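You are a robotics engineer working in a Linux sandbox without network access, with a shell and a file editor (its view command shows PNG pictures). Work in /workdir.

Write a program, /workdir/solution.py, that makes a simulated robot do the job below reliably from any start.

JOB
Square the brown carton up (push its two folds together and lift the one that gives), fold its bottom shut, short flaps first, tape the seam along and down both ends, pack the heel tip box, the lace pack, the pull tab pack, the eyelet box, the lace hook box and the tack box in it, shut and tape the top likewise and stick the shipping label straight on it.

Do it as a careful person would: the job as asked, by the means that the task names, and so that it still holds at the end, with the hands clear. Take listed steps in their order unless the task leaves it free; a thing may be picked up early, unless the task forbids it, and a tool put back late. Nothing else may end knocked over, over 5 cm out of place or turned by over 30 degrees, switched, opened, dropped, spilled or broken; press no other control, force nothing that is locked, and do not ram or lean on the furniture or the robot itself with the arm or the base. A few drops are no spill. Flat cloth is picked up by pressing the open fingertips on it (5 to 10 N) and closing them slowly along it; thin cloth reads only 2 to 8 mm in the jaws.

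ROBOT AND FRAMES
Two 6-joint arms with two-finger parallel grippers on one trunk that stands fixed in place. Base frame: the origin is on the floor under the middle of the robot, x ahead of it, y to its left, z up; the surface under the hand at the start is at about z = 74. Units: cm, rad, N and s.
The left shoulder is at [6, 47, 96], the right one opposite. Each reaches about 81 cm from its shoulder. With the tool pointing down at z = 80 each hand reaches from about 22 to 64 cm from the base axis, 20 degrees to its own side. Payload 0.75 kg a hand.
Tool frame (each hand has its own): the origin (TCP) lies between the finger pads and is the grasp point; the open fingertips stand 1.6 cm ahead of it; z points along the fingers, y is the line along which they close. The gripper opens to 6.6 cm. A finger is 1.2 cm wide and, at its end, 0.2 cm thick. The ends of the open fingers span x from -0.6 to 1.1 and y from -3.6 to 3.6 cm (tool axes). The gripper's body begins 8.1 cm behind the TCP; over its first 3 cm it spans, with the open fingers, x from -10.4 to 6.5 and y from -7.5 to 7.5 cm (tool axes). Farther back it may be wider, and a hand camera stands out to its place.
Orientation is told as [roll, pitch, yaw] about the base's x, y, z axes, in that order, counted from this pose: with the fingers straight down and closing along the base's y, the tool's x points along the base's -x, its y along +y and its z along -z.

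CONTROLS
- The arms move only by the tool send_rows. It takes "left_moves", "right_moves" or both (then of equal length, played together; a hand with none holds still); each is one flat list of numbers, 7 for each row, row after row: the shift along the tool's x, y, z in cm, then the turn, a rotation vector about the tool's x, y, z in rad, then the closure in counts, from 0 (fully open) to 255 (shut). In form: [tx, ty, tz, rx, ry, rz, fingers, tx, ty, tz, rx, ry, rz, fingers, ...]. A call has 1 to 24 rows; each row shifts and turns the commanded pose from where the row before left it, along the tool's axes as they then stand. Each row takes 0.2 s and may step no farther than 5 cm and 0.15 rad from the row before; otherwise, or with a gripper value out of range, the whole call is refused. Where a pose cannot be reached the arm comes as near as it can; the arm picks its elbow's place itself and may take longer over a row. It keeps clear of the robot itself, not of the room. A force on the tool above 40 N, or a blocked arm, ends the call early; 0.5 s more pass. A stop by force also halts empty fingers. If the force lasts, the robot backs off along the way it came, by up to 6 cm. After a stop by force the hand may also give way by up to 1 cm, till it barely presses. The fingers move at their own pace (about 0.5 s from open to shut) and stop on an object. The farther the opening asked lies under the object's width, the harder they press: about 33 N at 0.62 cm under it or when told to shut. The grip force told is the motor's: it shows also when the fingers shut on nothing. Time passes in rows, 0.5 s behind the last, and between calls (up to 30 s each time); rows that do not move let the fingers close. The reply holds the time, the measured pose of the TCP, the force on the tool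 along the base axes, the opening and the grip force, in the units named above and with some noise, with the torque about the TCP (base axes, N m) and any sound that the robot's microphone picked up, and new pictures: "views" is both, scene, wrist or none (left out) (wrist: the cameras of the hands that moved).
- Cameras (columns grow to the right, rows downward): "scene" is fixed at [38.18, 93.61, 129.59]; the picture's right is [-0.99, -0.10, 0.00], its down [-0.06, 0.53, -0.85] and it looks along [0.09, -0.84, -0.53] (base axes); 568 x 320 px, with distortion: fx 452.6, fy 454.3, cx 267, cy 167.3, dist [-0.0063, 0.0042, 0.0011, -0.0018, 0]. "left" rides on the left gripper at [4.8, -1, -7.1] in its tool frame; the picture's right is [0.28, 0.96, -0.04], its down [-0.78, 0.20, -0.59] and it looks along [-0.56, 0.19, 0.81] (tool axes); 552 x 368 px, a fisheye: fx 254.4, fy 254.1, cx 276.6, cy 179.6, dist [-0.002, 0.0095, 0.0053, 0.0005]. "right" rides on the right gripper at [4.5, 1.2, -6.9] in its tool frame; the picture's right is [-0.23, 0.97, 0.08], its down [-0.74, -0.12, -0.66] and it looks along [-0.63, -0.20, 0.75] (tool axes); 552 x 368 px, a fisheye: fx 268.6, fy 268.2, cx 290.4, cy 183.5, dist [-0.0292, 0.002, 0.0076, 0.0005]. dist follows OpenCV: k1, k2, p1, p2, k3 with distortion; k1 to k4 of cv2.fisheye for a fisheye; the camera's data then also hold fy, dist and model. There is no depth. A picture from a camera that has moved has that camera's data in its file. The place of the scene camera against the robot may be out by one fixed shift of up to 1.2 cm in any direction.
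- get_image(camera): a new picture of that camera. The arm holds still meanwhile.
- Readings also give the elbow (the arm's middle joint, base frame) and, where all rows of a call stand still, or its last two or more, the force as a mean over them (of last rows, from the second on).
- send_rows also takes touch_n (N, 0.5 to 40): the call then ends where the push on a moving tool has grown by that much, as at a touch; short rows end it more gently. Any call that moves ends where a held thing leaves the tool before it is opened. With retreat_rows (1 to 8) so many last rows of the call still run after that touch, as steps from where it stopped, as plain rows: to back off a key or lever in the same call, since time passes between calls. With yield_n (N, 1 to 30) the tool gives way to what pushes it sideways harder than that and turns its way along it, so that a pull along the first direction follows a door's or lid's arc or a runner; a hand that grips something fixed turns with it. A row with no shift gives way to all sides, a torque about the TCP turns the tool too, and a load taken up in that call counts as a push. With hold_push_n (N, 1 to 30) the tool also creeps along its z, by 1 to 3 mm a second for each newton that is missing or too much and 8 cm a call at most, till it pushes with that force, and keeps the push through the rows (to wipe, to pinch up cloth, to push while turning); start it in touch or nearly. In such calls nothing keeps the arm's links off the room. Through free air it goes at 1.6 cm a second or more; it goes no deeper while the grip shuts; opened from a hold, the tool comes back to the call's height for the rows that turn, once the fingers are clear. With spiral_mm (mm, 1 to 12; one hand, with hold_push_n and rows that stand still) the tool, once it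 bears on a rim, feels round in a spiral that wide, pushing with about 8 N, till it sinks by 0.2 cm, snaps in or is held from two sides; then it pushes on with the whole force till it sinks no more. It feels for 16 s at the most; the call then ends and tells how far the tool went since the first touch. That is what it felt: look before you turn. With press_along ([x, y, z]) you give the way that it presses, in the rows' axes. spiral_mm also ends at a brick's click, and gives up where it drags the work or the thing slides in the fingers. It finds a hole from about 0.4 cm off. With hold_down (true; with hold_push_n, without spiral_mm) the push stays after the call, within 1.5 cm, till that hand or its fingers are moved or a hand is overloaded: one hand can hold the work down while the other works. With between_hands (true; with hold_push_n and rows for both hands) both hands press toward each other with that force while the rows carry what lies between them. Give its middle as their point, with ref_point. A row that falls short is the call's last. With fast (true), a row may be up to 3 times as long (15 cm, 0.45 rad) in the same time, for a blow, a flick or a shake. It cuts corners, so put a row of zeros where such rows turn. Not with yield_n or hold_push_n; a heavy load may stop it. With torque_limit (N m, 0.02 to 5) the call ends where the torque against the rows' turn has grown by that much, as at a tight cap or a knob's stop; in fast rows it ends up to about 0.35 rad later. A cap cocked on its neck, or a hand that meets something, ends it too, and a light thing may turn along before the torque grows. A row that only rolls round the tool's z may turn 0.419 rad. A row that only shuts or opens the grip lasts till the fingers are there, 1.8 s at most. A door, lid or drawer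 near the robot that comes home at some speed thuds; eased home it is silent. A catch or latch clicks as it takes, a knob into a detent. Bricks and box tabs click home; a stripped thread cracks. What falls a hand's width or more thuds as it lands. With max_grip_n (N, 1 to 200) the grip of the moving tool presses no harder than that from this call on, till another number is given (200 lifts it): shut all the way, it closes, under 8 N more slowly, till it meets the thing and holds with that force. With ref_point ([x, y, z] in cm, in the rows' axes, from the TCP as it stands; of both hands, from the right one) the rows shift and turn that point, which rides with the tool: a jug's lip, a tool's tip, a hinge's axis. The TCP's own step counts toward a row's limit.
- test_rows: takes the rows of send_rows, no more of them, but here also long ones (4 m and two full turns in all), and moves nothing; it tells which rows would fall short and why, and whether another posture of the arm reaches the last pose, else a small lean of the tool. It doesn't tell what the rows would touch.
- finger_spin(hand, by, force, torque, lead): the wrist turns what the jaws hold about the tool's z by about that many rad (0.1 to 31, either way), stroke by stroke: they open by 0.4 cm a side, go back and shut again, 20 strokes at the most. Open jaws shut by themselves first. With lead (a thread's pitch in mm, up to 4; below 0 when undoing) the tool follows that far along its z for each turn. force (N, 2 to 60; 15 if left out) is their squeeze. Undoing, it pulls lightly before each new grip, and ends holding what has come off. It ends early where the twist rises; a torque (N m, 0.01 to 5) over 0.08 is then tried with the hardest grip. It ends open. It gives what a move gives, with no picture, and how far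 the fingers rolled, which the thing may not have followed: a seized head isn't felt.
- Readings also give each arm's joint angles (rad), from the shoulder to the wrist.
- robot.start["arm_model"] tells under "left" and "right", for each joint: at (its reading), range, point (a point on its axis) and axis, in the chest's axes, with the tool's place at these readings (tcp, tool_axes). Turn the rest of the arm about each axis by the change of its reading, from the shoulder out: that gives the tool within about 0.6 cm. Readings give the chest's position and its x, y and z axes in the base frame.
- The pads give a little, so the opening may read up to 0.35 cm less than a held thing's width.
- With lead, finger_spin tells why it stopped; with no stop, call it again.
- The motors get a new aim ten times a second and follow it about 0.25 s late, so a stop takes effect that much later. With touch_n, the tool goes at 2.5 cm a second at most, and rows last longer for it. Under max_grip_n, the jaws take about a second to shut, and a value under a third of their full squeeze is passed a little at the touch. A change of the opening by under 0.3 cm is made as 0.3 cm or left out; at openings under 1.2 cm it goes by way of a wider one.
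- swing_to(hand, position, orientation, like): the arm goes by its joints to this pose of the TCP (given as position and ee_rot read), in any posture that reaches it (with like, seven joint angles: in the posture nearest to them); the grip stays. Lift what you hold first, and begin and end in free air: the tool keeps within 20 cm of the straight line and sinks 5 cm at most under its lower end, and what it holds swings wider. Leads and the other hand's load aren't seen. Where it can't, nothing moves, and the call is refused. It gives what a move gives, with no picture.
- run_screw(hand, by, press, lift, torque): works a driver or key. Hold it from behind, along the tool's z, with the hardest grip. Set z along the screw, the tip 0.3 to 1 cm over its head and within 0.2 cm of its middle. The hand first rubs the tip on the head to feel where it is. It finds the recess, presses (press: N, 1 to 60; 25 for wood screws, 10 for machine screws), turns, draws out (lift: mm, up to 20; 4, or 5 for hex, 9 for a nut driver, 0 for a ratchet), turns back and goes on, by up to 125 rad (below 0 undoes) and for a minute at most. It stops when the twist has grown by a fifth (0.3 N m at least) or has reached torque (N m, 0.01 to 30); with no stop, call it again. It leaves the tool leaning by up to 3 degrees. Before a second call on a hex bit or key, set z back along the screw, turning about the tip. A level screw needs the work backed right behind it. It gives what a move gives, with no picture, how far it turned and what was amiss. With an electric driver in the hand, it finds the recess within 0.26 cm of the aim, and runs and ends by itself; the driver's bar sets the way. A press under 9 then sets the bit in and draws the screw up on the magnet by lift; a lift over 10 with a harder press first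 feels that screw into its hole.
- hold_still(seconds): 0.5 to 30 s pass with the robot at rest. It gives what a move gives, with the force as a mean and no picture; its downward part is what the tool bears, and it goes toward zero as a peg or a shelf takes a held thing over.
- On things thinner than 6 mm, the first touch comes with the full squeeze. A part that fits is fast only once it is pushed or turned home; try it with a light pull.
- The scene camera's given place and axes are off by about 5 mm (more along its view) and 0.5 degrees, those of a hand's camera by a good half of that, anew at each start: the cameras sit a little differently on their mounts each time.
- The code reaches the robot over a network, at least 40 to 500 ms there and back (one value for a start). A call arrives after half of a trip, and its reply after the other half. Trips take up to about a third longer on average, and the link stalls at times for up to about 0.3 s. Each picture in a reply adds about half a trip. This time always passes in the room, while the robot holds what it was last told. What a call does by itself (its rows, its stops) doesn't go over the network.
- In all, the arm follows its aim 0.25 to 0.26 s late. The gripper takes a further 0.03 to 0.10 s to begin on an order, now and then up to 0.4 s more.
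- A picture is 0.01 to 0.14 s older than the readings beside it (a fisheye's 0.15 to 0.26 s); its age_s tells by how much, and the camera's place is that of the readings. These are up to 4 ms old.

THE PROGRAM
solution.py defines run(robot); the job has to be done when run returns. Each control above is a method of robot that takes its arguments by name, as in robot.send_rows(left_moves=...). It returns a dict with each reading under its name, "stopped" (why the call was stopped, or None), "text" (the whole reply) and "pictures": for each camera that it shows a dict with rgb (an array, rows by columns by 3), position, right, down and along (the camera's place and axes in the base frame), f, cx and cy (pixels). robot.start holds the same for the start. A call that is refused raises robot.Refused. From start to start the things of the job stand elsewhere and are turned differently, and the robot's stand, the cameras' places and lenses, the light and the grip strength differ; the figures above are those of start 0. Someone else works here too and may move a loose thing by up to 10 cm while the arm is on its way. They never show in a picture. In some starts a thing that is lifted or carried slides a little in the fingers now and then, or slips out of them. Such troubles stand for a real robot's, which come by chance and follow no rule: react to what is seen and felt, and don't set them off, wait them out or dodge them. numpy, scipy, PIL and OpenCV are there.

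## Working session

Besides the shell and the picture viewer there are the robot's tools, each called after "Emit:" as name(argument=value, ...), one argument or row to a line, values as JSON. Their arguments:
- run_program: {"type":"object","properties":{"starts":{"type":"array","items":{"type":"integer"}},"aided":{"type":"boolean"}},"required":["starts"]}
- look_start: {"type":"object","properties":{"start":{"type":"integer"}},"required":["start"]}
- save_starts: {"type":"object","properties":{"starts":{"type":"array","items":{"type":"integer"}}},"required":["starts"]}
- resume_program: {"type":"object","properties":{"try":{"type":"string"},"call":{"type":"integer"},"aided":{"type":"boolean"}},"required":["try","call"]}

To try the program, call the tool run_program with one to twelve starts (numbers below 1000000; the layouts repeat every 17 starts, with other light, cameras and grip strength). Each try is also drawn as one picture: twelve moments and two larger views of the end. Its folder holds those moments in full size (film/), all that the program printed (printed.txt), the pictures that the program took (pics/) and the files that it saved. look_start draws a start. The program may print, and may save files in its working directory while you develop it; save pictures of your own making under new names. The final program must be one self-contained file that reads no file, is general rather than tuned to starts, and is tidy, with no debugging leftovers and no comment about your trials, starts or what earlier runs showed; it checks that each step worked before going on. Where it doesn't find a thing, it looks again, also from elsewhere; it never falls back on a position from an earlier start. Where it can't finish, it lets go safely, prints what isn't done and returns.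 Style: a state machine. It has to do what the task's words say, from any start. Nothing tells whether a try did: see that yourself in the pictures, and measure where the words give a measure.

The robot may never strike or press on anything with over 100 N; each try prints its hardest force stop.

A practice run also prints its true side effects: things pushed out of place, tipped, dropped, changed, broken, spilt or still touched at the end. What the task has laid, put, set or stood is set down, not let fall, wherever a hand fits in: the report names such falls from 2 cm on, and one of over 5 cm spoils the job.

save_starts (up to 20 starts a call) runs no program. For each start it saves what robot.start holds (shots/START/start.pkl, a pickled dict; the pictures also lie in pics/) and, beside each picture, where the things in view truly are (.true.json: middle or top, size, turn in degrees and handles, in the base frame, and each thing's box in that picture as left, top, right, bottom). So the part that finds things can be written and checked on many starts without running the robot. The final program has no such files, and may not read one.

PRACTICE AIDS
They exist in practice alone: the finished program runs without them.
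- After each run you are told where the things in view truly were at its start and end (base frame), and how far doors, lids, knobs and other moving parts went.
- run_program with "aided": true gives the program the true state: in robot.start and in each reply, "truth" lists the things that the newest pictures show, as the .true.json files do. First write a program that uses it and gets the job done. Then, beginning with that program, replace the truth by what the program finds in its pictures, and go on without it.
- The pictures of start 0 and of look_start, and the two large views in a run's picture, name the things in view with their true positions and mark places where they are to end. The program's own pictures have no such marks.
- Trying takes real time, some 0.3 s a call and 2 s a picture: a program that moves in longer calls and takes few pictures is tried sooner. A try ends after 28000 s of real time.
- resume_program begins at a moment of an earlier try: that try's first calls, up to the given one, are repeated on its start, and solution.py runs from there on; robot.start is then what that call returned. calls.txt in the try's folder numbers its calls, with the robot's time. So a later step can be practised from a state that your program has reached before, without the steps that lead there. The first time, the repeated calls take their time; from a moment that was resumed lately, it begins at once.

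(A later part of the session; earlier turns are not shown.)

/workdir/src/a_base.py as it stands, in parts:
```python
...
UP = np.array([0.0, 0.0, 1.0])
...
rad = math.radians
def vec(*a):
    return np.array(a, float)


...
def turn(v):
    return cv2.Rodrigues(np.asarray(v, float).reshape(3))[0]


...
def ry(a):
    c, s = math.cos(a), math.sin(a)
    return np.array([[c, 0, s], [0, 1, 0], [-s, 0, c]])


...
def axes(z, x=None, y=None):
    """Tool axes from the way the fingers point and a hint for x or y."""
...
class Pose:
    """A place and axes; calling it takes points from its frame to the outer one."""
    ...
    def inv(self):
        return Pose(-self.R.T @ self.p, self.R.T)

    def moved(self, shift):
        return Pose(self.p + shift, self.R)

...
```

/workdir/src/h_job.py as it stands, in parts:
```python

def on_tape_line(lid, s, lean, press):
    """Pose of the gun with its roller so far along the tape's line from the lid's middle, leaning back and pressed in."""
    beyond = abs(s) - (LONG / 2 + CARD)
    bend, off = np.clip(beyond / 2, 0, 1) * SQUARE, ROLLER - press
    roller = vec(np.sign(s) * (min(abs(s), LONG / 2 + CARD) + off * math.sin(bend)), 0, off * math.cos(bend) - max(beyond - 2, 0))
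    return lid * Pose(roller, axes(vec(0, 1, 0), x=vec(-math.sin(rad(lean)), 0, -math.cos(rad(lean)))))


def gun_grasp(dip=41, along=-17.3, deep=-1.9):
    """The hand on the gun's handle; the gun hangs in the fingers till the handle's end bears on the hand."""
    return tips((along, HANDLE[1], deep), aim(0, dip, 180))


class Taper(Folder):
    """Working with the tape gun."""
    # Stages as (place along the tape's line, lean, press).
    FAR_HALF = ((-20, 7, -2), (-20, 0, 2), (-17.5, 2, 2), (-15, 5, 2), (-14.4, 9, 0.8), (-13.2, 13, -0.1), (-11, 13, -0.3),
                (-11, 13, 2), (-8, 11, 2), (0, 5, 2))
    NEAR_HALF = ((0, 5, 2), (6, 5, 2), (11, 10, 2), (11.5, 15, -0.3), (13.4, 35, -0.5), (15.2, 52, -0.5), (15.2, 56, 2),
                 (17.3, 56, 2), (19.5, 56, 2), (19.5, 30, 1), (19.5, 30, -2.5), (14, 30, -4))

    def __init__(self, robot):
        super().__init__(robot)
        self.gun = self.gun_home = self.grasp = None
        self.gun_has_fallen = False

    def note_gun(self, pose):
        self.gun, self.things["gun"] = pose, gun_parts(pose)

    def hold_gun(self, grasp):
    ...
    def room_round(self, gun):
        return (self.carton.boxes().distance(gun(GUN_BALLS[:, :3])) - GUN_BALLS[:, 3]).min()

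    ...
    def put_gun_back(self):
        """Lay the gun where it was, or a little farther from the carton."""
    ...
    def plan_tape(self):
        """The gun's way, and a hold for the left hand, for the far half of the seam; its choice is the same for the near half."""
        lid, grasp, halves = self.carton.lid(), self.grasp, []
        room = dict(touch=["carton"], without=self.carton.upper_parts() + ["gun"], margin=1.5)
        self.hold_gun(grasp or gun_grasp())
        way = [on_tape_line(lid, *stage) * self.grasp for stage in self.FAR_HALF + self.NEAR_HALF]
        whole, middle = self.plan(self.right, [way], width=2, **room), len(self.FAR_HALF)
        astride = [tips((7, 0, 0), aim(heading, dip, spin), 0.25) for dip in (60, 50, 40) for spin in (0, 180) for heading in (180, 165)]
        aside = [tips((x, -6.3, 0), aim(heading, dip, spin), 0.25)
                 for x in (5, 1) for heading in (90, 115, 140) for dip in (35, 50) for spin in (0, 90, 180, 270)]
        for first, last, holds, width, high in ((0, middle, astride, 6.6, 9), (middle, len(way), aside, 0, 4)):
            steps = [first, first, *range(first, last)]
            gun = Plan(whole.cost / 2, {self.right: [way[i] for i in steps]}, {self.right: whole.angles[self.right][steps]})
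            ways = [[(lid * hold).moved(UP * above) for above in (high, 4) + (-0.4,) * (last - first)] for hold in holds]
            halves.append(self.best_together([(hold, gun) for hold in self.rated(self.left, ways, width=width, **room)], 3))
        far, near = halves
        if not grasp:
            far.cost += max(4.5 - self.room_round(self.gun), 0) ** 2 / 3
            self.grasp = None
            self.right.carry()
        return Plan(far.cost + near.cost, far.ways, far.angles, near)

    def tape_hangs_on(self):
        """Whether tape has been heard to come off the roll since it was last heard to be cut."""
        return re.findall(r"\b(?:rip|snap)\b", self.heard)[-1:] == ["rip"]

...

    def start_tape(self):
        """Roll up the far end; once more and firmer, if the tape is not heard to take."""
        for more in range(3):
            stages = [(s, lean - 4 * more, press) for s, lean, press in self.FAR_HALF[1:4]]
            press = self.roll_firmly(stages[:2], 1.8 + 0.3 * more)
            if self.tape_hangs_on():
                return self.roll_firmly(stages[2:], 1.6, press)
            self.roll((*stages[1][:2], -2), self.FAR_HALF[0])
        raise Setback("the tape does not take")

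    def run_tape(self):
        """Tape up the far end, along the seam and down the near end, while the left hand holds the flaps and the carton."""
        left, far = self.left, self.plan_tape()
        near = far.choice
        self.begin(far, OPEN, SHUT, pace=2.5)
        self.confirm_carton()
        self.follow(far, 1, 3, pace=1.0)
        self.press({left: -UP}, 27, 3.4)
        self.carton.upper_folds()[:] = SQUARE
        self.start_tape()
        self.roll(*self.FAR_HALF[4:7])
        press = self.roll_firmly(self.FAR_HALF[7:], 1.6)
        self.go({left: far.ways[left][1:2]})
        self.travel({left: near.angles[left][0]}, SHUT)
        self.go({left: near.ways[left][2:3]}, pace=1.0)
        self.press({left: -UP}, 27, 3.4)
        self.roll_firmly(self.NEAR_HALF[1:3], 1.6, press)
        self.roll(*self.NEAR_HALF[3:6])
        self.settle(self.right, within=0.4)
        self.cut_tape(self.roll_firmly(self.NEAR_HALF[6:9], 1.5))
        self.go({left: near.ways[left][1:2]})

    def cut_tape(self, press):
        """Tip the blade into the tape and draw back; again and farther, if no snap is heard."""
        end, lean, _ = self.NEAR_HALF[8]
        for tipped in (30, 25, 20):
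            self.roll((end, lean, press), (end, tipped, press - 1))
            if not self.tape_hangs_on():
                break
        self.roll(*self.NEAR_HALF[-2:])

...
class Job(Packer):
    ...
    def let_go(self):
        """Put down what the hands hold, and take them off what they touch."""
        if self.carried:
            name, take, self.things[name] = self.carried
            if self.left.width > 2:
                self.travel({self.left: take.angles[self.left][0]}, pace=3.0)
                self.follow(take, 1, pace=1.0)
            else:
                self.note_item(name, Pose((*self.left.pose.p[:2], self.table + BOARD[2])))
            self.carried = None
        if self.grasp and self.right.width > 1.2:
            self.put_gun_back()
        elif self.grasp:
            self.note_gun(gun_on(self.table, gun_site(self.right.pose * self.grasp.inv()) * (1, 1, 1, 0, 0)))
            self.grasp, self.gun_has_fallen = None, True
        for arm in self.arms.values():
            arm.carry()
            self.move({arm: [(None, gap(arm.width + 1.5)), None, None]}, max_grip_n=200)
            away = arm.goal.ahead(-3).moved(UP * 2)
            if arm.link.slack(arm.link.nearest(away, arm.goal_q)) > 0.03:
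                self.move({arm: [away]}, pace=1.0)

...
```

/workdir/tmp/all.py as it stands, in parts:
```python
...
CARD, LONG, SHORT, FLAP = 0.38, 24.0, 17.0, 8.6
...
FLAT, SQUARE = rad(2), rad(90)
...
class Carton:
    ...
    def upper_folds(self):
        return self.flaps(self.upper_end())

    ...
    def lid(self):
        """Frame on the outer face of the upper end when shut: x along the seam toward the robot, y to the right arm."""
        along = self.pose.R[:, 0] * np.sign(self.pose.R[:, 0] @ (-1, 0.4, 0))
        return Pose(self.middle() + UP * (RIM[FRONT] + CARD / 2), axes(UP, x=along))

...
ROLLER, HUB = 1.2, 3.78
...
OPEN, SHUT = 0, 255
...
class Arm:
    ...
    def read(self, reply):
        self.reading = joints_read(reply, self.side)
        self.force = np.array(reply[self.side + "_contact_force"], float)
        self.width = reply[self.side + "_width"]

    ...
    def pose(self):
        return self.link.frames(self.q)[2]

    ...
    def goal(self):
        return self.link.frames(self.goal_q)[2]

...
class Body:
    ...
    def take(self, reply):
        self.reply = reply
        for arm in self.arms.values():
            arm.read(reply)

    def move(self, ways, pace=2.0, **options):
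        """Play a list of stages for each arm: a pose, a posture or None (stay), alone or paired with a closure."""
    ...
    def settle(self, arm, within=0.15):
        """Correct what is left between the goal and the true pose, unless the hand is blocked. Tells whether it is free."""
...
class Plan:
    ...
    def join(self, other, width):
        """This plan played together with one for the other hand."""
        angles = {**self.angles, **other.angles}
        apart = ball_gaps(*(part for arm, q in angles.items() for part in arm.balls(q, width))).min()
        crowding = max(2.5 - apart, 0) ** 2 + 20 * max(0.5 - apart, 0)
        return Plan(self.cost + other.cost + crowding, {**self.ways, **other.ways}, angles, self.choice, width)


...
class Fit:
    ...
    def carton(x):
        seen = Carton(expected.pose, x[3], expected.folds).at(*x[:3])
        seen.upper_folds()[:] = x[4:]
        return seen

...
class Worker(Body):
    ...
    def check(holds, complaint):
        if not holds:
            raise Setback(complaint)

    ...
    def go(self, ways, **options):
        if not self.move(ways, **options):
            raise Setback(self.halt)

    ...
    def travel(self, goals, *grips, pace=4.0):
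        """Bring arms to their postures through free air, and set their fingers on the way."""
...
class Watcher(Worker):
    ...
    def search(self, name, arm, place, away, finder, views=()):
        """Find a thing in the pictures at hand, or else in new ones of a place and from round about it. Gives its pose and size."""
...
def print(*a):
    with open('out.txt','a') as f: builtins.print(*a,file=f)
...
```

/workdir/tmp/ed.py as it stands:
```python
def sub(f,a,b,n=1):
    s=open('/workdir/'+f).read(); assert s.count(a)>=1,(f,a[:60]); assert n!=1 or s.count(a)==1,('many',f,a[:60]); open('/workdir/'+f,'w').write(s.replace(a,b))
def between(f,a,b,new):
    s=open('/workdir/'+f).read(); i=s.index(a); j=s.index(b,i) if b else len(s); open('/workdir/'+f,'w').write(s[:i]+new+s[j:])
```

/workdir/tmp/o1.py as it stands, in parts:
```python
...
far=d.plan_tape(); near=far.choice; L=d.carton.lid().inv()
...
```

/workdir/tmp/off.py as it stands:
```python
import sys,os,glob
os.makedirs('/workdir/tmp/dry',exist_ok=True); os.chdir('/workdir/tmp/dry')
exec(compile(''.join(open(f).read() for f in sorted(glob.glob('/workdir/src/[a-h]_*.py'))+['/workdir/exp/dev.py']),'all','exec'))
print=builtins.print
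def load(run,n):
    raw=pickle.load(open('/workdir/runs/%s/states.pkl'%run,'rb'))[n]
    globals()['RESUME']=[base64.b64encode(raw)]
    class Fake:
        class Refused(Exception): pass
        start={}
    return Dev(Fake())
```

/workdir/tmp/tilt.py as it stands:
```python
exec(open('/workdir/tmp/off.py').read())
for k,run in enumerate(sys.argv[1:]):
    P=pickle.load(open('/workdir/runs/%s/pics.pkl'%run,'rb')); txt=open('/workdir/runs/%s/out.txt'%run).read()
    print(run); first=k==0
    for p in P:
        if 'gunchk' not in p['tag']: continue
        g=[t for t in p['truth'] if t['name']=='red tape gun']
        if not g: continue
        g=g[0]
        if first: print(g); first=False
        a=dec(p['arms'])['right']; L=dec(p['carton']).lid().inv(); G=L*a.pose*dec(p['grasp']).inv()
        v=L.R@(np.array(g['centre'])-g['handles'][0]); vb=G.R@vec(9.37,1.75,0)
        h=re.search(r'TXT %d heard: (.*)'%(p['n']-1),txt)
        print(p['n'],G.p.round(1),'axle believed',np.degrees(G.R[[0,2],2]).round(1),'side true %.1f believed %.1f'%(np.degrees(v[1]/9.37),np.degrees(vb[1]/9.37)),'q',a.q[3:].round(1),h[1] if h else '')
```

```bash
cd /workdir && ls runs | tail -12; cat exp/dev.py; python3 tmp/tilt.py $(ls runs | grep -E "^11[23]")
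```

```text
107_start320
107_start322
107_start323
107_start324
107_start328
107_start329
108_start328
109_start329
110_start329
111_start329
112_start329
113_start324


np.set_printoptions(suppress=True, precision=2, linewidth=200)
import traceback, time, pickle, builtins, base64, zlib, sys, copy
def print(*a):
    with open('out.txt','a') as f: builtins.print(*a,file=f)
Pose.__repr__=lambda self:"%s z%s x%s" % (np.round(self.p, 2), np.round(self.R[:, 2], 3), np.round(self.R[:, 0], 3))
def enc(o):
    if isinstance(o,dict): return {k:enc(v) for k,v in o.items()}
    if type(o) in (list,tuple): return type(o)(enc(v) for v in o)
    if type(o).__name__ in globals() and hasattr(o,'__dict__'): return {'@':type(o).__name__,'d':enc(o.__dict__)}
    return o
def dec(o):
    if isinstance(o,dict):
        if '@' in o:
            x=object.__new__(globals()[o['@']]); x.__dict__.update(dec(o['d'])); return x
        return {k:dec(v) for k,v in o.items()}
    if type(o) in (list,tuple): return type(o)(dec(v) for v in o)
    return o
class Spy:
    def __init__(s,robot): s._r=robot; s.n=0; s.Refused=robot.Refused; s.start=dict(robot.start); s.hook=None; s.before=None
    def __getattr__(s,name):
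        def call(**k):
            if s.before: s.before()
            s.n+=1
            r=getattr(s._r,name)(**k)
            if s.hook: s.hook(name,r)
            return r
        return call
def jac(link,q):
    P=link.frames(q)[2]; J=np.zeros((6,6))
    for i in range(6):
        d=np.zeros(6); d[i]=1e-4; Q=link.frames(q+d)[2]; J[:3,i]=(Q.p-P.p)/1e-4/100; J[3:,i]=turn_of(Q.R@P.R.T)/1e-4
    return J
def real(a): return a.force+np.linalg.solve(jac(a.link,a.q).T,vec(.25,2.2,1.9,.05,.15,0)*a.drift)[:3]
class Stop(BaseException): pass
class Dev(Job):
    until=None
    def __init__(s, robot):
        spy=Spy(robot); s.T={}; s._fresh={}; s._states={}; s._pics=[]; s._calls=[]; s.v={}; s.off=np.zeros(3); s.state=None; s._t=time.time()
        res=globals().get('RESUME')
        if res:
            st=dec(min((pickle.loads(zlib.decompress(base64.b64decode(r))) for r in res),key=lambda q:abs(q['reply']['t']-spy.start.get('t',0))+sum(norm(np.subtract(q['reply'][k],spy.start.get(k,0))) for k in ('left_position','right_position')))); spy.start={**st['reply'],**spy.start}
            spy.start.setdefault('arm_model',{k:{'point':[0,[6,y,0]]} for k,y in zip(SIDES,(47,-47))})
        Job.__init__(s,spy); spy.hook=s.hook
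        if res:
            spy.n=st.pop('n'); st.pop('reply'); arms=st.pop('arms'); eyes=st.pop('eyes'); s.__dict__.update(st)
            for k in SIDES: s.arms[k].__dict__.update(arms[k].__dict__)
            for k,e in s.eyes.items(): e.mount,e.cast=eyes[k].mount,eyes[k].cast
            s.survey=getattr(s,s.state)
        else: s.hook('start',spy.start)
    def enter(s,state):
        s.state=state.__name__; s.snap(); print('== %s #%d t%.0f real%.0f cpu%.0f'%(s.state,s.robot.n,s.reply.get('t',0),time.time()-s._t,time.process_time()))
        if s.until and s.until(): raise Stop()
        return state()
    def report(s,state,e):
        print('!! #%d'%s.robot.n,state.__name__,str(e)[:80],[(f.name,f.lineno) for f in traceback.extract_tb(e.__traceback__)][2:]); s.show('at')
    def begin(s,plan,*g,**k):
        print('   #%d begin %s cost %.1f choice %s'%(s.robot.n,traceback.extract_stack()[-2].name,plan.cost,getattr(plan.choice,'cost',str(plan.choice)[:20])),[a.side[0] for a in plan.ways]); return Job.begin(s,plan,*g,**k)
    def shift(s,plan,there):
        print('   shift to',there.site()*(1,1,57.3)); return Job.shift(s,plan,there)
    def see_carton(s,*o,**k):
        e=s.carton
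        try: return Job.see_carton(s,*o,**k)
        finally:
            c=s.carton; t=s.true_carton()
            far=lambda a,b,k: np.abs(np.r_[(a.middle()-b.middle())/.6,wrap(yaw_of(a.pose)-yaw_of(b.pose),math.pi)/.03,(a.corner-b.corner)/.04,(a.upper_folds()-b.upper_folds())/.15]).max()>k
            if far(e,c,3): print('       meant',describe(e))
            print('       seen ',describe(c))
            if t and far(t,c,1): print('       TRUE ',describe(t))
    def take_stock(s):
        if 'brown carton' in s.T and not s.off.any(): s.off=s.carton.boxes().p[0]-s.T['brown carton']['centre']; print('   off',s.off)
        return Job.take_stock(s)
    def see_grasp(s):
        Job.see_grasp(s); g=s._fresh.get('red tape gun')
        if g: G=(s.right.pose*s.grasp.inv()).inv(); print('       TRUE gun',G(g['centre']+s.off)-(-14.13,5.05,0),G(g['handles'][0]+s.off)-(-23.5,3.3,0))
    def see_gun(s):
        Job.see_gun(s); g=s._fresh.get('red tape gun')
        if s.gun_has_fallen: print('   gun',(gun_site(s.gun)*(1,1,57.3,57.3,57.3)).round(),*(('TRUE',g['yaw'],g.get('tilt'),(s.gun(-14.13,5.05,0)-g['centre']-s.off).round(1),(s.gun(-23.5,3.3,0)-g['handles'][0]-s.off).round(1)) if g else ()))
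    def snap(s):
        st={k:v for k,v in s.__dict__.items() if k[0]!='_' and k not in('robot','left','right','reply','views','survey','until','carried')}
        st.update(n=s.robot.n,reply={k:v for k,v in s.reply.items() if k not in('pictures','truth')})
        s._states[s.robot.n]=zlib.compress(pickle.dumps(enc(st)))
    def hook(s,name,r):
        if r.get('truth') and r.get('pictures'):
            for t in r['truth']: s.T[t['name']]=t; s._fresh[t['name']]=t
        for c,p in (r.get('pictures') or {}).items():
            p=dict(p); p['rgb']=cv2.imencode('.png',np.asarray(p['rgb'],np.uint8))[1].tobytes()
            s._pics.append(dict(n=s.robot.n,cam=c,data=p,truth=r.get('truth'),arms=enc(s.arms),eye=(s.eyes[c].mount,s.eyes[c].cast),carton=copy.deepcopy(enc(s.carton)),table=s.table,things=enc(s.things),taped=set(s.taped),off=s.off,grasp=enc(s.grasp),halves=dict(s.halves),tag=[f.name for f in traceback.extract_stack()[-11:-2]]))
        if name!='get_image':
            if name!='start': s._fresh={}
            s._calls.append((s.robot.n,name,r.get('stopped'),r.get('t'),[f.name for f in traceback.extract_stack()[-8:-4]],{k:(a.link.frames(joints_read(r,k)+a.offsets)[2](0,0,TIP),a.goal(0,0,TIP),r[k+'_contact_force'],r[k+'_width']) for k,a in s.arms.items() if k+'_contact_force' in r}))
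            for l in r.get('text','').split('\n'):
                if l and not l.startswith(('t:','left_','right_','chest','truth','pictures','taken')) and 'joints allow' not in l and 'stops so far' not in l: print('   TXT',s.robot.n,l.split(' (the readings')[0].split('; the commanded')[0][:140])
    def show(s,tag,sides=SIDES):
        for k in sides:
            a=s.arms[k]; m=a.pose; g=a.goal
            print(f"   #{s.robot.n} {tag} {k[0]} tip{m(0,0,TIP).round(1)} e{m.p-g.p} F{a.force.round()} w{a.width}")
    def pic(s,*cams):
        for c in cams: s.robot.get_image(camera=c)
    def true_carton(s):
        return true_carton(s._fresh,s.T,s.off,s.carton)
    def note(s,tag,cams=('scene',),sides=SIDES):
        s.show(tag,sides); s.pic(*cams); c=s.true_carton()
        if c: print('    TRUE',describe(c))
    def why(s,arm,way,**room):
        sp=s.space(arm,**room); q=arm.link.solve(np.array([a.p for a in way]),np.array([a.R for a in way])); q=np.unwrap(q,axis=1)
        print(arm.side,'cost',sp.rate([way])[0],'stretch',arm.link.span(q[0]).round())
        for k in (0,1): print('   slack',arm.link.slack(q[k]-arm.offsets),'bend',q[k,:,4].round(1))
        print('   free',sp.clearance(q[0]).round(1))
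    def save(s):
        s.snap()
        pickle.dump(s._pics,open('pics.pkl','wb')); pickle.dump(s._calls,open('calls.pkl','wb')); pickle.dump(s._states,open('states.pkl','wb'))
WALLS=('front','right','back','left')
PARTS=['brown carton']+['brown carton %s wall'%w for w in WALLS[1:]]+['brown carton %s %s flap'%(w,e) for e in('bottom','top') for w in WALLS]
def describe(c):
    return "(%.1f %.1f %.1f) yaw %.1f up %.2f corner %.1f"%(*c.middle(),math.degrees(yaw_of(c.pose)),c.pose.R[2,2],math.degrees(c.corner))+f" {np.degrees(c.upper_folds()).round().astype(int)}"
def true_carton(F,T,shift,prior=None):
    corner=prior.corner if prior else rad(2)
    for k in (1,2,3):
        if PARTS[k] in F: corner=rad(F[PARTS[k]]['now'] if k!=2 else 180-F[PARTS[k]]['now'])
    c=Carton(Pose(),corner,[rad(T[n]['now']) if n in T else 0 for n in PARTS[4:]]); B=c.boxes(); a=[];b=[]
    for k,n in enumerate(PARTS):
        if n in F:
            a.append(B.p[k]); b.append(F[n]['centre']+shift)
            if k>=4: a.append(flap_frame(wall_frames(c.pose,corner)[k%4],k%4,BOTTOM if k<8 else TOP,0).p); b.append(F[n]['pivot']+shift)
    if len(a)<3: return None
    a=np.array(a); b=np.array(b)
    if np.linalg.svd(a-a.mean(0))[1][1]<2: return None
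    R=Rotation.align_vectors(b-b.mean(0),a-a.mean(0))[0].as_matrix(); c.pose=Pose(b.mean(0)-R@a.mean(0),R)
    return c
def run(robot):
    d=Dev(robot)
    try: main(d)
    except Stop: pass
    except Exception:
        e=sys.exc_info(); print('FAIL',repr(e[1])[:200],[(f.name,f.lineno) for f in traceback.extract_tb(e[2])][1:])
    print('END #%d t%.0f real%.0f'%(d.robot.n,d.reply.get('t',0),time.time()-d._t)); d.save()
def gunchk(s,tag,cams=('scene',)):
    s.pic(*cams); c=s.true_carton(); lid=s.carton.lid(); L=lid.inv(); R=s.right
    G=L*R.pose*s.grasp.inv(); Gg=L*R.goal*s.grasp.inv(); g=s._fresh.get('red tape gun')
    t='#%d %s roller goal%s e%s F%s w%.2f'%(s.robot.n,tag,Gg.p.round(1),(G.p-Gg.p).round(1),(L.R@R.force).round(),R.width)
    if g: t+=' gun%s%s'%((L(g['centre']+s.off)-G(-14.13,5.05,0)).round(1),(L(g['handles'][0]+s.off)-G(-23.5,3.3,0)).round(1))
    if c: t+=' box%s r%s %s'%(L(c.middle()+c.pose.R[:,2]*c.upper_end()*5.25).round(1),np.degrees(L.R@turn_of(c.pose.R@s.carton.pose.R.T)).round(1),np.degrees(c.folds).round().astype(int))
    print(re.sub(' +',' ',t+' L e%s'%(L.R@(s.left.pose.p-s.left.goal.p)).round(1)))
112_start329
{'name': 'red tape gun', 'centre': [52.2, -8.0, 101.0], 'size': [30.7, 12.5, 5.8], 'yaw': 27.0, 'tilt': 93, 'foot_top_z': [85.2, 116.8], 'handles': [[49.9, -7.8, 110.2]]}
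189 [-12.8   0.3  -5.9] axle believed [0.1 0.4] side true -3.6 believed 0.4 q [ 0.4  1.  -0.8] 
191 [-12.1   0.5  -6. ] axle believed [-0.1  0.5] side true -3.3 believed 0.5 q [ 0.5  1.  -0.8] 
193 [-12.    0.3  -5.8] axle believed [0.1 0. ] side true -3.8 believed 0.0 q [ 0.5  1.  -0.8] 
195 [-11.8   0.5  -3.2] axle believed [-0.1  0.3] side true -3.3 believed 0.2 q [ 0.4  1.1 -0.7] rip
197 [-11.8   0.6  -1. ] axle believed [0.2 0.7] side true -3.6 believed 0.8 q [ 0.4  1.1 -0.7] rip
199 [-10.9  -0.2   1.3] axle believed [ 0.3 -0. ] side true -4.1 believed 0.1 q [ 0.2  1.  -0.6] 
201 [-11.   -0.2   1.2] axle believed [-0.1 -2.4] side true -6.2 believed -2.2 q [ 0.2  0.9 -0.6] 
203 [-8.6 -0.2  1.2] axle believed [-0.1 -2.6] side true -6.4 believed -2.5 q [ 0.2  0.9 -0.6] 
205 [-0.3 -0.2  1.3] axle believed [ 0.5 -2.7] side true -6.8 believed -2.5 q [ 0.2  0.9 -0.4] snap
216 [ 5.4 -0.3  1.2] axle believed [ 0.1 -2.8] side true -6.6 believed -2.7 q [ 0.1  0.9 -0.3] 
218 [10.6 -0.   1.2] axle believed [-0.  -2.5] side true -6.3 believed -2.4 q [-0.2  0.9  0. ] 
221 [14.1  0.1 -0.8] axle believed [ 0.5 -0.1] side true -3.6 believed 0.4 q [-1.1  1.3  0.5] 
223 [13.1 -0.2 -1.5] axle believed [-0.3 -0.8] side true -4.2 believed -0.6 q [-1.2  1.2  0.6] 
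225 [12.7 -0.2 -1.7] axle believed [-0.6 -0.8] side true -5.9 believed -0.9 q [-1.2  1.2  0.6] 
227 [12.2 -0.2 -1.7] axle believed [-0.3 -1.1] side true -5.3 believed -0.7 q [-1.2  1.2  0.6] 
229 [12.1 -0.2 -1.8] axle believed [-0.6 -1.1] side true -5.3 believed -1.0 q [-1.2  1.2  0.6] 
231 [12.  -0.3 -3.6] axle believed [-0.6 -1.5] side true -5.9 believed -1.1 q [-1.2  1.2  0.6] 
233 [12.  -0.3 -5.8] axle believed [-0.4 -1.6] side true -5.3 believed -1.0 q [-1.3  1.2  0.7] 
235 [12.9 -0.3 -4.9] axle believed [-0.4 -1.4] side true -2.6 believed -1.3 q [-0.8  0.9  0.5] 
237 [17.2  0.1  1.4] axle believed [0.2 0.1] side true -4.4 believed 0.2 q [-0.7  1.2  0.4] 
113_start324
454 [-13.1   0.3  -6. ] axle believed [-1.1  0.3] side true -0.0 believed 0.1 q [ 0.4  0.8 -0.7] rip
456 [-12.5   0.3  -6. ] axle believed [-0.8  0.1] side true -0.3 believed -0.0 q [ 0.4  0.8 -0.7] 
458 [-12.2   0.3  -5.9] axle believed [-0.8  0. ] side true -0.6 believed -0.1 q [ 0.5  0.8 -0.7] 
460 [-12.    0.5  -3.4] axle believed [-0.7  0.2] side true -0.1 believed 0.0 q [ 0.4  0.8 -0.7] rip, snap, rip
462 [-11.8   0.5  -3.2] axle believed [-0.7  0. ] side true -0.4 believed -0.1 q [ 0.4  0.8 -0.7] rip
464 [-11.7   0.5  -0.4] axle believed [-0.8  0.1] side true -0.5 believed -0.1 q [ 0.3  0.9 -0.6] rip
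466 [-11.1  -0.2   1.6] axle believed [ 0.1 -0.4] side true -0.7 believed -0.3 q [ 0.   0.8 -0.4] 
468 [-11.2  -0.4   1.6] axle believed [-0.1 -2.5] side true -2.1 believed -2.4 q [ 0.1  0.7 -0.4] rip
470 [-8.6 -0.3  1.6] axle believed [ 0.  -2.9] side true -1.7 believed -2.7 q [ 0.1  0.7 -0.4] rip
472 [-0.4 -0.2  1.5] axle believed [ 0.2 -2.6] side true -2.0 believed -2.5 q [ 0.1  0.7 -0.3] rip, rip
482 [ 5.8 -0.5  1.6] axle believed [ 0.1 -3.4] side true -2.6 believed -3.3 q [-0.1  0.7 -0. ] rip, rip
484 [10.  -0.8  1.5] axle believed [-0.5 -3.2] side true -0.0 believed -3.2 q [-0.4  0.7  0.2] rip, rip
487 [14.1  0.2 -1.5] axle believed [0.5 0. ] side true 3.4 believed 0.5 q [-1.1  1.3  0.6] 
492 [13.1  0.2 -1.7] axle believed [-0.6 -0.3] side true 2.4 believed -0.7 q [-1.2  1.2  0.6] 
494 [12.5  0.1 -1.8] axle believed [-0.8 -0.5] side true 2.7 believed -1.0 q [-1.2  1.2  0.6] 
496 [12.3  0.1 -1.6] axle believed [-0.8 -0.6] side true 3.2 believed -1.0 q [-1.2  1.2  0.6] 
498 [12.3 -0.  -3.4] axle believed [-0.7 -1. ] side true 3.2 believed -1.1 q [-1.2  1.2  0.7] 
500 [12.3 -0.1 -5.5] axle believed [-0.5 -1.2] side true 3.2 believed -1.0 q [-1.2  1.2  0.7] 
502 [13.1 -0.6 -4.3] axle believed [-1.  -1.7] side true 2.6 believed -2.0 q [-0.9  0.9  0.6] snap
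504 [17.3  0.2  1.6] axle believed [0. 0.] side true -0.5 believed 0.0 q [-0.8  1.1  0.5] 
```

```bash
cd /workdir && cat tmp/o1.py tmp/off.py tmp/ed.py exp/tp3.py; python3 tmp/tapes.py 107 105 104
```

```text
exec(open('/workdir/tmp/off.py').read())
d=load('107_start324',419)
d.hold_gun(gun_grasp(39.82,-16.63,-1.6)); d.things.pop('gun')
far=d.plan_tape(); near=far.choice; L=d.carton.lid().inv()
for p in (far,near):
    P=L*p.ways[d.left][2]; print(P(0,0,TIP),P,P.R[:,1])
d=load('107_start320',474)
print(d.gun, d.gun(HANDLE))
d.carton=Carton(d.carton.pose,SQUARE,np.radians([90,90,90,90,1,87,52,87])).at(41.0+d.off[0],-13.85+d.off[1],rad(-92))
print(d.leeway(d.carton), d.cost_at(d.carton,[d.plan_tape]))
d.shift=lambda plan,there: print('shift',plan.cost,there.site()*(1,1,57.3))
t=time.time(); d.bring_to_site(d.TAPING_SITE,d.plan_tape,d.plan_long); print(time.time()-t)
import sys,os,glob
os.makedirs('/workdir/tmp/dry',exist_ok=True); os.chdir('/workdir/tmp/dry')
exec(compile(''.join(open(f).read() for f in sorted(glob.glob('/workdir/src/[a-h]_*.py'))+['/workdir/exp/dev.py']),'all','exec'))
print=builtins.print
def load(run,n):
    raw=pickle.load(open('/workdir/runs/%s/states.pkl'%run,'rb'))[n]
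    globals()['RESUME']=[base64.b64encode(raw)]
    class Fake:
        class Refused(Exception): pass
        start={}
    return Dev(Fake())
def sub(f,a,b,n=1):
    s=open('/workdir/'+f).read(); assert s.count(a)>=1,(f,a[:60]); assert n!=1 or s.count(a)==1,('many',f,a[:60]); open('/workdir/'+f,'w').write(s.replace(a,b))
def between(f,a,b,new):
    s=open('/workdir/'+f).read(); i=s.index(a); j=s.index(b,i) if b else len(s); open('/workdir/'+f,'w').write(s[:i]+new+s[j:])
def main(d):
    n=[0]
    def until():
        n[0]+=1; return n[0]>1
    d.until=until
    roll=d.roll
    def r(*st):
        roll(*st); gunchk(d,'%.1f/%.1f'%(st[-1][0],st[-1][2]))
    d._roll=r
    Dev.roll=lambda s,*st: r(*st)
    d.TRIES=1
    d.give_up=lambda:None
    d.snap=lambda:None
    d.run()
107 320 149 d62 s0 r0 g 40 -16.7 -1.8 -0.02 -0.00 w 2.19-2.27 3.0/-12.4 3.0/-12.3 2.0/1.4 2.0/1.4 2.0/1.4 2.5/12.7 1.00
107 320 474 d62 s0 r0 g 38 -16.9 -1.7 -0.02 -0.00 w 2.19-2.27 2.5/-13.0 2.9/-12.7 2.0/1.2 2.0/1.2 2.0/1.2 2.9/12.6 1.00
107 322 150 d80 s12 r0 g 40 -17.2 -1.7 -0.00 -0.00 w 2.18-2.30 3.1/-12.4 3.1/-12.3 2.0/1.2 2.0/1.2 2.0/1.1 3.3/12.0 1.00
107 322 408 d74 s0 r0 g 39 -16.9 -1.7 -0.00 -0.01 w 2.18-2.29 2.6/-12.8 3.0/-12.4 2.0/1.0 2.0/1.1 2.0/1.0 3.1/12.1 1.00
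107 323 141 d74 s0 r0 g 40 -17.0 -1.7 0.00 -0.00 w 2.20-2.51 4.0/-11.7 4.0/-11.6 2.0/1.1 2.0/1.0 2.0/1.1 4.3/10.8 1.00
107 323 444 d74 s0 r0 g 41 -17.1 -1.9 -0.00 0.00 w 2.20-2.39 4.3/-11.0 4.3/-10.9 2.0/1.1 2.0/1.1 2.0/1.0 3.4/11.8 1.00
107 324 149 d74 s6 r0 g 39 -16.5 -1.4 0.00 -0.00 w 2.19-2.32 3.0/-12.5 3.0/-12.4 2.0/1.5 2.0/1.6 2.0/1.5 3.2/12.0 0.92
107 324 419 d74 s0 r0 g 40 -16.6 -1.6 -0.01 -0.00 w 2.19-2.30 3.4/-12.1 3.4/-12.0 2.0/1.5 2.0/1.6 2.0/1.4 2.4/12.8 X
107 328 141 d62 s0 r0 g 41 -16.9 -1.6 -0.04 0.02 w 2.18-2.48 3.5/-11.9 4.0/-11.5 4.3/-3.0 X
107 328 195 d62 s0 r0 g 40 -17.1 -1.6 -0.04 0.02 w 2.18-2.31 4.1/-11.4 4.3/-11.3 2.0/1.2 2.0/1.3 2.0/1.0 2.8/12.3 1.00
107 328 479 d62 s0 r0 g 39 -17.1 -1.4 -0.04 0.02 w 2.18-2.84 4.2/-11.3 4.3/-11.0 4.3/-2.2 X
107 329 155 d62 s0 r0 g 38 -17.0 -1.3 -0.02 -0.01 w 2.18-2.44 3.0/-12.5 3.4/-12.0 2.0/1.1 2.7/1.3 2.7/1.1 3.1/12.0 0.92
107 329 439 d62 s0 r0 g 36 -17.1 -1.1 -0.02 -0.00 w 2.17-2.27 2.9/-12.5 3.3/-12.1 2.0/1.1 2.0/1.2 2.0/1.1 2.8/12.4 1.00
105 315 149 d80 s0 r0 g 39 -17.1 -1.9 -0.02 0.00 w 2.17-2.32 2.8/-12.8 2.8/-12.7 2.0/1.0 2.0/1.0 2.0/0.9 3.2/11.9 1.00
104 315 446 d80 s0 r0 g 41 -17.4 -2.1 -0.02 -0.01 w 2.17-2.20 2.8/-12.8 3.7/-11.9 2.0/0.9 2.0/0.9 2.4/0.8 2.5/13.3 1.00
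```

```bash
cd /workdir && cat > tmp/rips.py <<'E'
import sys,re,glob
for pat in sys.argv[1:]:
  for f in sorted(glob.glob('runs/%s*/out.txt'%pat)):
    t=open(f).read()
    for seg in re.split(r'(?m)^== ',t):
        if not seg.startswith('tape') or 'begin run_tape' not in seg: continue
        n=int(re.search(r'#(\d+)',seg)[1]); seg=seg[seg.index('begin run_tape'):]
        out='';cur=''
        for l in seg.split('\n'):
            if 'heard' in l: cur+=''.join({'rip':'r','snap':'S'}[w] for w in re.findall(r'\b(rip|snap)\b',l))
            m=re.search(r'wall (\S+) press',l)
            if m: out+=' %g:%-3s'%(float(m[1]),cur); cur=''
            m=re.search(r'rock (\S+)',l)
            if m: cur+='(%s)'%m[1]
        tp=re.search(r'tape \[(.*?)\]',seg)
        print(f[5:8],f[14:17],n,out,cur,'%.2f'%min(map(float,tp[1].split(','))) if tp else 'X')
E
python3 tmp/rips.py 107 10[0-5] 09[5-9]; grep -n "^LONG\|^ROLLER\|CARD" src/b_model.py | head -5; grep -n "^def " src/a_base.py
```

```text
107 320 149  -20:    -17.5:r   -15:r   -11:r   -8:r   0:rr  6:rr  11:rrr 15.2:r   17.3:r   19.5:    S 1.00
107 320 474  -20:r   -17.5:Sr  -15:r   -11:r   -8:r   0:rr  6:rr  11:rrr 15.2:r   17.3:r   19.5:Sr  S 1.00
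107 322 150  -20:    -17.5:r   -15:r   -11:r   -8:r   0:rr  6:rr  11:rrr 15.2:r   17.3:r   19.5:    S 1.00
107 322 408  -20:r   -17.5:Sr  -15:r   -11:r   -8:r   0:rr  6:rr  11:rrr 15.2:r   17.3:r   19.5:Sr  S 1.00
107 323 141  -20:    -17.5:r   -15:r   -11:r   -8:r   0:rr  6:rr  11:rrr 15.2:r   17.3:r   19.5:    S 1.00
107 323 444  -20:r   -17.5:Sr  -15:r   -11:r   -8:r   0:rr  6:rr  11:rrr 15.2:r   17.3:r   19.5:Sr  S 1.00
107 324 149  -20:    -17.5:r   -15:r   -11:r   -8:r   0:rr  6:rr  11:rr  15.2:rrr 17.3:r   19.5:    S 0.92
107 324 419  -20:r   -17.5:Sr  -15:r   -11:r   -8:r   0:rr  6:rr  11:rr  15.2:rr  17.3:r   19.5:Sr  S X
107 328 141  -20:    -17.5:r   -15:r   -11:r   -8:r   rS X
107 328 195  -20:    -17.5:r   -15:r   -11:r   -8:    0:rrr 6:rr  11:rr  15.2:r   17.3:r   19.5:r   S 1.00
107 328 479  -20:r   -17.5:Sr  -15:r   -11:r   -8:r    X
107 329 155  -20:    -17.5:r   -15:r   -11:r   -8:    0:r   6:rrr 11:rr  15.2:rr  17.3:r   19.5:    S 0.92
107 329 439  -20:r   -17.5:Sr  -15:r   -11:r   -8:r   0:rr  6:rr  11:rrr 15.2:r   17.3:r   19.5:Sr  rS 1.00
101 311 402  -20:r   -17.5:Sr  -15:r   rrrrr X
102 315 446  -20:r   -17.5:r   -15:r   Sr X
103 311 402  -20:r   -17.5:Sr  -15:r   -11:r   -8:r   0:rr  6:rr  11:rr  15.2:rrr 17.3:r   19.5:Srr S 1.00
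104 315 446  -20:r   -17.5:r   -15:r   -11:    -8:r   0:rr  6:rr  11:rrr 15.2:    17.3:    19.5:    rS 1.00
105 315 149  -20:    -17.5:r   -15:r   -11:r   -8:r   0:rr  6:rr  11:rr  15.2:rr  17.3:rr  19.5:    S 1.00
098 306 139  -20:    -17.5:r   -15:r   15.2:rrrrrrrrrr 17.3:r   19.5:    S 1.00
098 306 406  -20:r   -17.5:Sr  -15:r   15.2:rrrrrrrrrr 17.3:rSr 19.5:r   S 1.00
098 307 155  -20:    -17.5:r   -15:r   15.2:rrrrrrrrr 17.3:r   19.5:    S 0.92
098 307 394  -20:r   -17.5:Sr  -15:r   15.2:rrrrrrrrr 17.3:r   19.5:Sr  S 1.00
098 308 154  -20:    -17.5:r   -15:r   15.2:rrrrrrrrr 17.3:r   19.5:    S 0.88
098 308 427  -20:r   -17.5:Sr  -15:r   15.2:rrrrrrrrrr 17.3:r   19.5:Sr  rS 0.96
098 309 156  -20:    -17.5:r   -15:r   15.2:rrrrrrrrr 17.3:r   19.5:    S 0.96
098 309 405  -20:r   -17.5:Sr  -15:r   15.2:rrrrrrrr 17.3:r   19.5:rSr S 1.00
098 310 152  -20:    -17.5:r   -15:r   15.2:rrrrrrrrrr 17.3:r   19.5:    S 1.00
098 310 429  -20:r   -17.5:Sr  -15:r   15.2:rrrrrrrr 17.3:r   19.5:Sr  S 1.00
098 311 137  -20:    -17.5:r   -15:r   15.2:rrrrrrrrrrr 17.3:r   19.5:    S 1.00
098 311 402  -20:r   -17.5:rSr -15:r   15.2:rS  17.3:    19.5:     0.00
098 311 479  -20:r   -17.5:Sr  -15:r   15.2:rrrrrrrrrr 17.3:r   19.5:Sr  rS 1.00
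098 312 156  -20:    -17.5:r   -15:r   15.2:rrrrrrrrr 17.3:r   19.5:    S 0.96
098 312 404  -20:r   -17.5:Sr  -15:rr  15.2:rrrrrrr 17.3:rr  19.5:Sr  rS 1.00
098 313 151  -20:    -17.5:r   -15:r   15.2:rrrrrrrrrr 17.3:r   19.5:    S 1.00
098 313 452  -20:r   -17.5:Sr  -15:r   15.2:rrrrrrrrrr 17.3:r   19.5:Sr  S 1.00
098 314 155  -20:    -17.5:r   -15:r   15.2:rrrrrrrrr 17.3:S   19.5:     1.00
098 314 465  -20:r   -17.5:Sr  -15:r   15.2:rrrrrrrrr 17.3:r   19.5:Sr  rS 1.00
098 315 149  -20:    -17.5:r   -15:r   15.2:rrrrrrrrr 17.3:rr  19.5:    S 1.00
098 315 446  -20:r   -17.5:r   -15:r   15.2:Sr  17.3:    19.5:    rS 0.17
098 315 520  -20:r   -17.5:Sr  -15:r   15.2:rrrrrrrrr 17.3:r   19.5:Sr  S 1.00
098 316 150  -20:    -17.5:r   -15:r   15.2:rrrrrrrrrr 17.3:r   19.5:    S 1.00
098 316 431  -20:r   -17.5:Sr  -15:r   15.2:rrrrrrrrr 17.3:r   19.5:Sr  SrS 1.00
098 317 148  -20:    -17.5:r   -15:r   15.2:rrrrrrrrr 17.3:r   19.5:    S 0.96
098 317 420  -20:r   -17.5:Sr  -15:r   15.2:rrrrrrrrr 17.3:rSr 19.5:r   S 1.00
73:CARD, LONG, SHORT, FLAP = 0.38, 24.0, 17.0, 8.6
89:        frames.append(pose * Pose((p + q) / 2 + R[:, 1] * CARD / 2, R))
102:    parts = [(walls[k], (wide[k], CARD / 2, RIM[k])) for k in range(4)]
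104:        parts += [(flap_frame(walls[k], k, end, folds[k]).ahead(FLAP / 2), (wide[k] - INSET[k % 2], CARD / 2, FLAP / 2))
111:    return Pose((x, y, table + CARD + SHORT / 2), rz(yaw) @ rx(-math.pi / 2))
24:def vec(*a):
28:def unit(v):
33:def norm(v):
37:def wrap(a, period=2 * math.pi):
41:def turn(v):
45:def turn_of(R):
49:def rx(a):
54:def ry(a):
59:def rz(a):
64:def aim(heading, dip, spin=0.0):
69:def axes(z, x=None, y=None):
105:def yaw_of(pose):
158:def spins(angles, axis):
236:def joints_read(reply, side):
```

```bash
cd /workdir && cat > tmp/holds.py <<'E'
import sys,re,glob,pickle
import numpy as np
for pat in sys.argv[1:]:
  for f in sorted(glob.glob('runs/%s*/out.txt'%pat)):
    t=open(f).read()
    calls={c[0]:c for c in pickle.load(open(f.replace('out.txt','calls.pkl'),'rb'))}
    for seg in re.split(r'(?m)^== ',t):
        if not seg.startswith('tape') or 'begin run_tape' not in seg: continue
        n=int(re.search(r'#(\d+)',seg)[1]); n0=int(re.search(r'#(\d+) begin run_tape',seg)[1]); n1=re.search(r'#(\d+) begin put_gun_back',seg); n1=int(n1[1]) if n1 else n0+30
        seg=seg[seg.index('begin run_tape'):]
        F=[(calls[k][5]['left'][2][2],(calls[k][5]['left'][0]-calls[k][5]['left'][1])[2]) for k in range(n0,n1) if k in calls and 'roll' in calls[k][4]]
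        w=re.findall(r'wall (?:-15.0|19.5) press (\S+) given \S+ \[ *(\S+)',seg)
        print(f[5:8],f[14:17],n,re.findall(r'pressed \[\((\d+), \D*(\d\.\d)',seg),'F',np.round([x[0] for x in F[::3]]).astype(int),w)
E
python3 tmp/holds.py 107 098 | cut -c1-150
```

```text
107 320 149 [] F [23 22 20 20 21 21 22] [('3.0', '-12.3'), ('2.5', '12.7')]
107 320 474 [] F [22 23 22 22 22 21 22] [('2.9', '-12.7'), ('2.9', '12.6')]
107 322 150 [] F [24 24 23 25 23 23 21] [('3.1', '-12.3'), ('3.3', '12.')]
107 322 408 [] F [23 24 22 23 23 20 20] [('3.0', '-12.4'), ('3.1', '12.1')]
107 323 141 [] F [21 21 20 21 20 20 19 20] [('4.0', '-11.6'), ('4.3', '10.8')]
107 323 444 [] F [22 21 21 24 23 21 21] [('4.3', '-10.9'), ('3.4', '11.8')]
107 324 149 [] F [25 24 23 22 21 19 19 19 20] [('3.0', '-12.4'), ('3.2', '12.')]
107 324 419 [] F [25 26 24 23 21 33 20] [('3.4', '-12.'), ('2.4', '12.8')]
107 328 141 [] F [22 22 23 23] [('4.0', '-11.5')]
107 328 195 [] F [23 24 22 20 22 18 17 17] [('4.3', '-11.3'), ('2.8', '12.3')]
107 328 479 [] F [24 24 23 24  0] [('4.3', '-11.')]
107 329 155 [] F [24 24 24 23 23 22 22] [('3.4', '-12.'), ('3.1', '12.')]
107 329 439 [] F [22 24 23 23 24 22 21] [('3.3', '-12.1'), ('2.8', '12.4')]
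098 306 139 [] F [23 25 22 19 20 20 19] []
098 306 406 [] F [26 24 24 22 22 21] []
098 307 155 [] F [25 23 22 19 19] []
098 307 394 [] F [24 24 22 20 20 20] []
098 308 154 [] F [24 23 21 21 21 22 22] []
098 308 427 [] F [25 24 24 21 20 21] []
098 309 156 [] F [24 23 21 20 21] []
098 309 405 [] F [25 26 24 23 22] []
098 310 152 [] F [20 19 20 19 20 19] []
098 310 429 [] F [25 24 23 21 20] []
098 311 137 [] F [22 22 21 23 20 18 19] []
098 311 402 [] F [23 22 24 21 21 19 20] []
098 311 479 [] F [25 25 24 22 22 22] []
098 312 156 [] F [25 24 24 24 23 21] []
098 312 404 [] F [25 25 25 24 22 21] []
098 313 151 [] F [24 23 21 21 19 18 20] []
098 313 452 [] F [25 24 24 21 20 20] []
098 314 155 [] F [22 22 20 19 19 18 18] []
098 314 465 [] F [23 23 24 22 22 21] []
098 315 149 [] F [23 24 22 18 17 19] []
098 315 446 [] F [26 25 24 21 22 21] []
098 315 520 [] F [24 24 22 21 20 21] []
098 316 150 [] F [24 22 21 22 20 20 22] []
098 316 431 [] F [24 24 24 22 20 22 22] []
098 317 148 [] F [23 23 21 22 20 19 20] []
098 317 420 [] F [24 23 23 22 20 21] []
```

```bash
cd /workdir && cat > tmp/e1.py <<'E'
exec(open('/workdir/tmp/ed.py').read())
f='src/h_job.py'
between(f,'def on_tape_line(','def gun_grasp(','''def on_tape_line(lid, s, lean, press, tilt=0.0):
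    """Pose of the gun with its roller so far along the tape's line from the lid's middle, leaning back, pressed in and tilted aside."""
    beyond = abs(s) - (LONG / 2 + CARD)
    face = ry(np.sign(s) * np.clip(beyond / 2, 0, 1) * SQUARE)
    roller = vec(np.sign(s) * min(abs(s), LONG / 2 + CARD), 0, -max(beyond - 2, 0)) + face[:, 2] * (ROLLER - press)
    leaning = axes(vec(0, 1, 0), x=vec(-math.sin(rad(lean)), 0, -math.cos(rad(lean))))
    return lid * Pose(roller, turn(face[:, 0] * rad(tilt)) @ leaning)


''')
between(f,'    FAR_HALF = ','    def __init__','''    FAR_HALF = ((-20, 7, -2), (-20, 0, 2), (-17.5, 2, 2), (-15, 5, 2), (-14.4, 9, 0.8), (-13.2, 13, -0.1), (-11, 13, -0.3),
                (-11, 13, 2), (-7, 10, 2), (-3.5, 7.5, 2), (0, 5, 2))
    NEAR_HALF = ((0, 5, 2), (3.7, 5, 2), (7.4, 6.5, 2), (11, 10, 2), (11.5, 15, -0.3), (13.4, 35, -0.5), (15.2, 52, -0.5),
                 (15.2, 56, 2), (17.3, 56, 2), (19.5, 56, 2), (19.5, 30, 1), (19.5, 30, -2.5), (14, 30, -4))

''')
sub(f,'''        self.gun_has_fallen = False

    def note_gun''','''        self.gun_has_fallen = False
        self.tilt = 0

    def note_gun''')
sub(f,'for dip in (35, 50) for spin in (0, 90, 180, 270)]','for dip in (35, 50) for spin in (0, 180)]')
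between(f,'    def tape_hangs_on(','    def start_tape(','''    def tape_sounds(self):
        """The tape rips off the roll as it is laid, and snaps as it is cut."""
        return re.findall(r"\\b(?:rip|snap)\\b", self.heard)

    def tape_hangs_on(self):
        return self.tape_sounds()[-1:] == ["rip"]

    def roller(self, hand):
        """Where the roller is over the lid, with the hand in this pose."""
        return (self.carton.lid().inv() * hand * self.grasp.inv()).p

    def roll(self, *stages):
        """Pressed down, the arm also gives and tilts sideways, which is allowed for."""
        way = []
        for s, lean, press in stages:
            load = max(press, 0) * (abs(s) < LONG / 2)
            way.append(on_tape_line(self.carton.lid() * Pose((0, 0.25 * load, 0)), s, lean, press, self.tilt + 1.2 * min(load, 2)) * self.grasp)
        self.go({self.right: way}, pace=0.5)

    def rock(self, stage):
        """A roller that bears on one edge lays no tape: try the other tilts, and keep one in which the tape is heard to take."""
        sounds = self.tape_sounds()
        for self.tilt in [tilt for tilt in (0, 3.5, -3.5) if tilt != self.tilt] + [self.tilt]:
            self.roll(stage)
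            print("   rock", self.tilt)
            if self.tape_sounds() != sounds:
                return

    def roll_firmly(self, stages, give, press=2.0):
        """Roll with a press that is told by how far the arm gives; on a wall the gun is leant against its giving. Gives the last press."""
        arm = self.right
        for s, lean, _ in stages:
            wall, sounds = np.sign(s) * (abs(s) > LONG / 2), self.tape_sounds()
            for _ in range(4):
                stage = s, lean + wall * 2 * (press - 2), press
                self.roll(stage)
                given = (self.roller(arm.pose) - self.roller(arm.goal)) @ (wall, 0, 1 - abs(wall))
                if given > give or press > 4.2:
                    break
                self.check(wall or press - given < 1.7, "the roller has slipped off the flaps")
                press = min(press + 1.2 * (give + 0.3 - given), 4.3)
            if self.tape_sounds() == sounds and abs(s) < 19:
                self.rock(stage)
            print("   wall %.1f press %.1f given %.1f" % (s, press, given), self.roller(arm.pose).round(1))
        return press

''')
between(f,'        self.press({left: -UP}, 27, 3.4)\n        self.carton','    def cut_tape(','''        self.press({left: -UP}, 24 if self.taped else 27, 3.4)
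        self.carton.upper_folds()[:] = SQUARE
        self.start_tape()
        landing = -11 + np.clip(self.roller(self.right.pose)[0] + LONG / 2 + CARD, 0, 1.5)
        stages = [(max(s, landing), lean, press) for s, lean, press in self.FAR_HALF[6:]]
        self.roll(*self.FAR_HALF[4:6], stages[0])
        press = self.roll_firmly(stages[1:], 1.6)
        self.go({left: far.ways[left][1:2]})
        self.travel({left: near.angles[left][0]}, SHUT)
        self.go({left: near.ways[left][2:3]}, pace=1.0)
        self.press({left: -UP}, 21, 1.8)
        self.roll_firmly(self.NEAR_HALF[1:4], 1.6, press)
        self.roll(*self.NEAR_HALF[4:7])
        self.settle(self.right, within=0.4)
        self.cut_tape(self.roll_firmly(self.NEAR_HALF[7:10], 1.5))
        self.go({left: near.ways[left][1:2]})

''')
sub(f,'end, lean, _ = self.NEAR_HALF[8]','end, lean, _ = self.NEAR_HALF[9]')
sub(f,'''        for more in range(3):
            stages''','''        self.tilt = 0
        for more in range(3):
            stages''')
sub(f,'''        if self.grasp and self.right.width > 1.2:
            self.put_gun_back()''','''        if self.grasp and self.right.width > 1.2:
            if self.room_round(self.right.pose * self.grasp.inv()) < 1:
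                self.move({self.right: [self.right.goal.moved(UP * (4 - min(self.roller(self.right.pose)[2], 0)))]}, pace=1.0)
            self.put_gun_back()''')
E
python3 tmp/e1.py && sed -n 41,62p src/a_base.py && python3 tmp/o1.py
```

```text
def turn(v):
    return cv2.Rodrigues(np.asarray(v, float).reshape(3))[0]


def turn_of(R):
    return Rotation.from_matrix(R).as_rotvec()


def rx(a):
    c, s = math.cos(a), math.sin(a)
    return np.array([[1, 0, 0], [0, c, -s], [0, s, c]])


def ry(a):
    c, s = math.cos(a), math.sin(a)
    return np.array([[c, 0, s], [0, 1, 0], [-s, 0, c]])


def rz(a):
    c, s = math.cos(a), math.sin(a)
    return np.array([[c, -s, 0], [s, c, 0], [0, 0, 1]])

[ 6.81  0.   -0.24] [7.84 0.   0.99] z[-0.64 -0.   -0.77] x[ 0.77 -0.   -0.64] [-0. -1.  0.]
[ 5.08 -6.47 -0.56] [ 5.52 -7.41  0.66] z[-0.27  0.58 -0.77] x[-0.32  0.69  0.64] [0.91 0.42 0.  ]
[ 62.25 -38.77  78.07] z[0. 0. 1.] x[ 0.95 -0.32  0.  ] [ 41.17 -28.31  78.07]
0.13575685 inf
   site 201 inf
21.871907711029053
```

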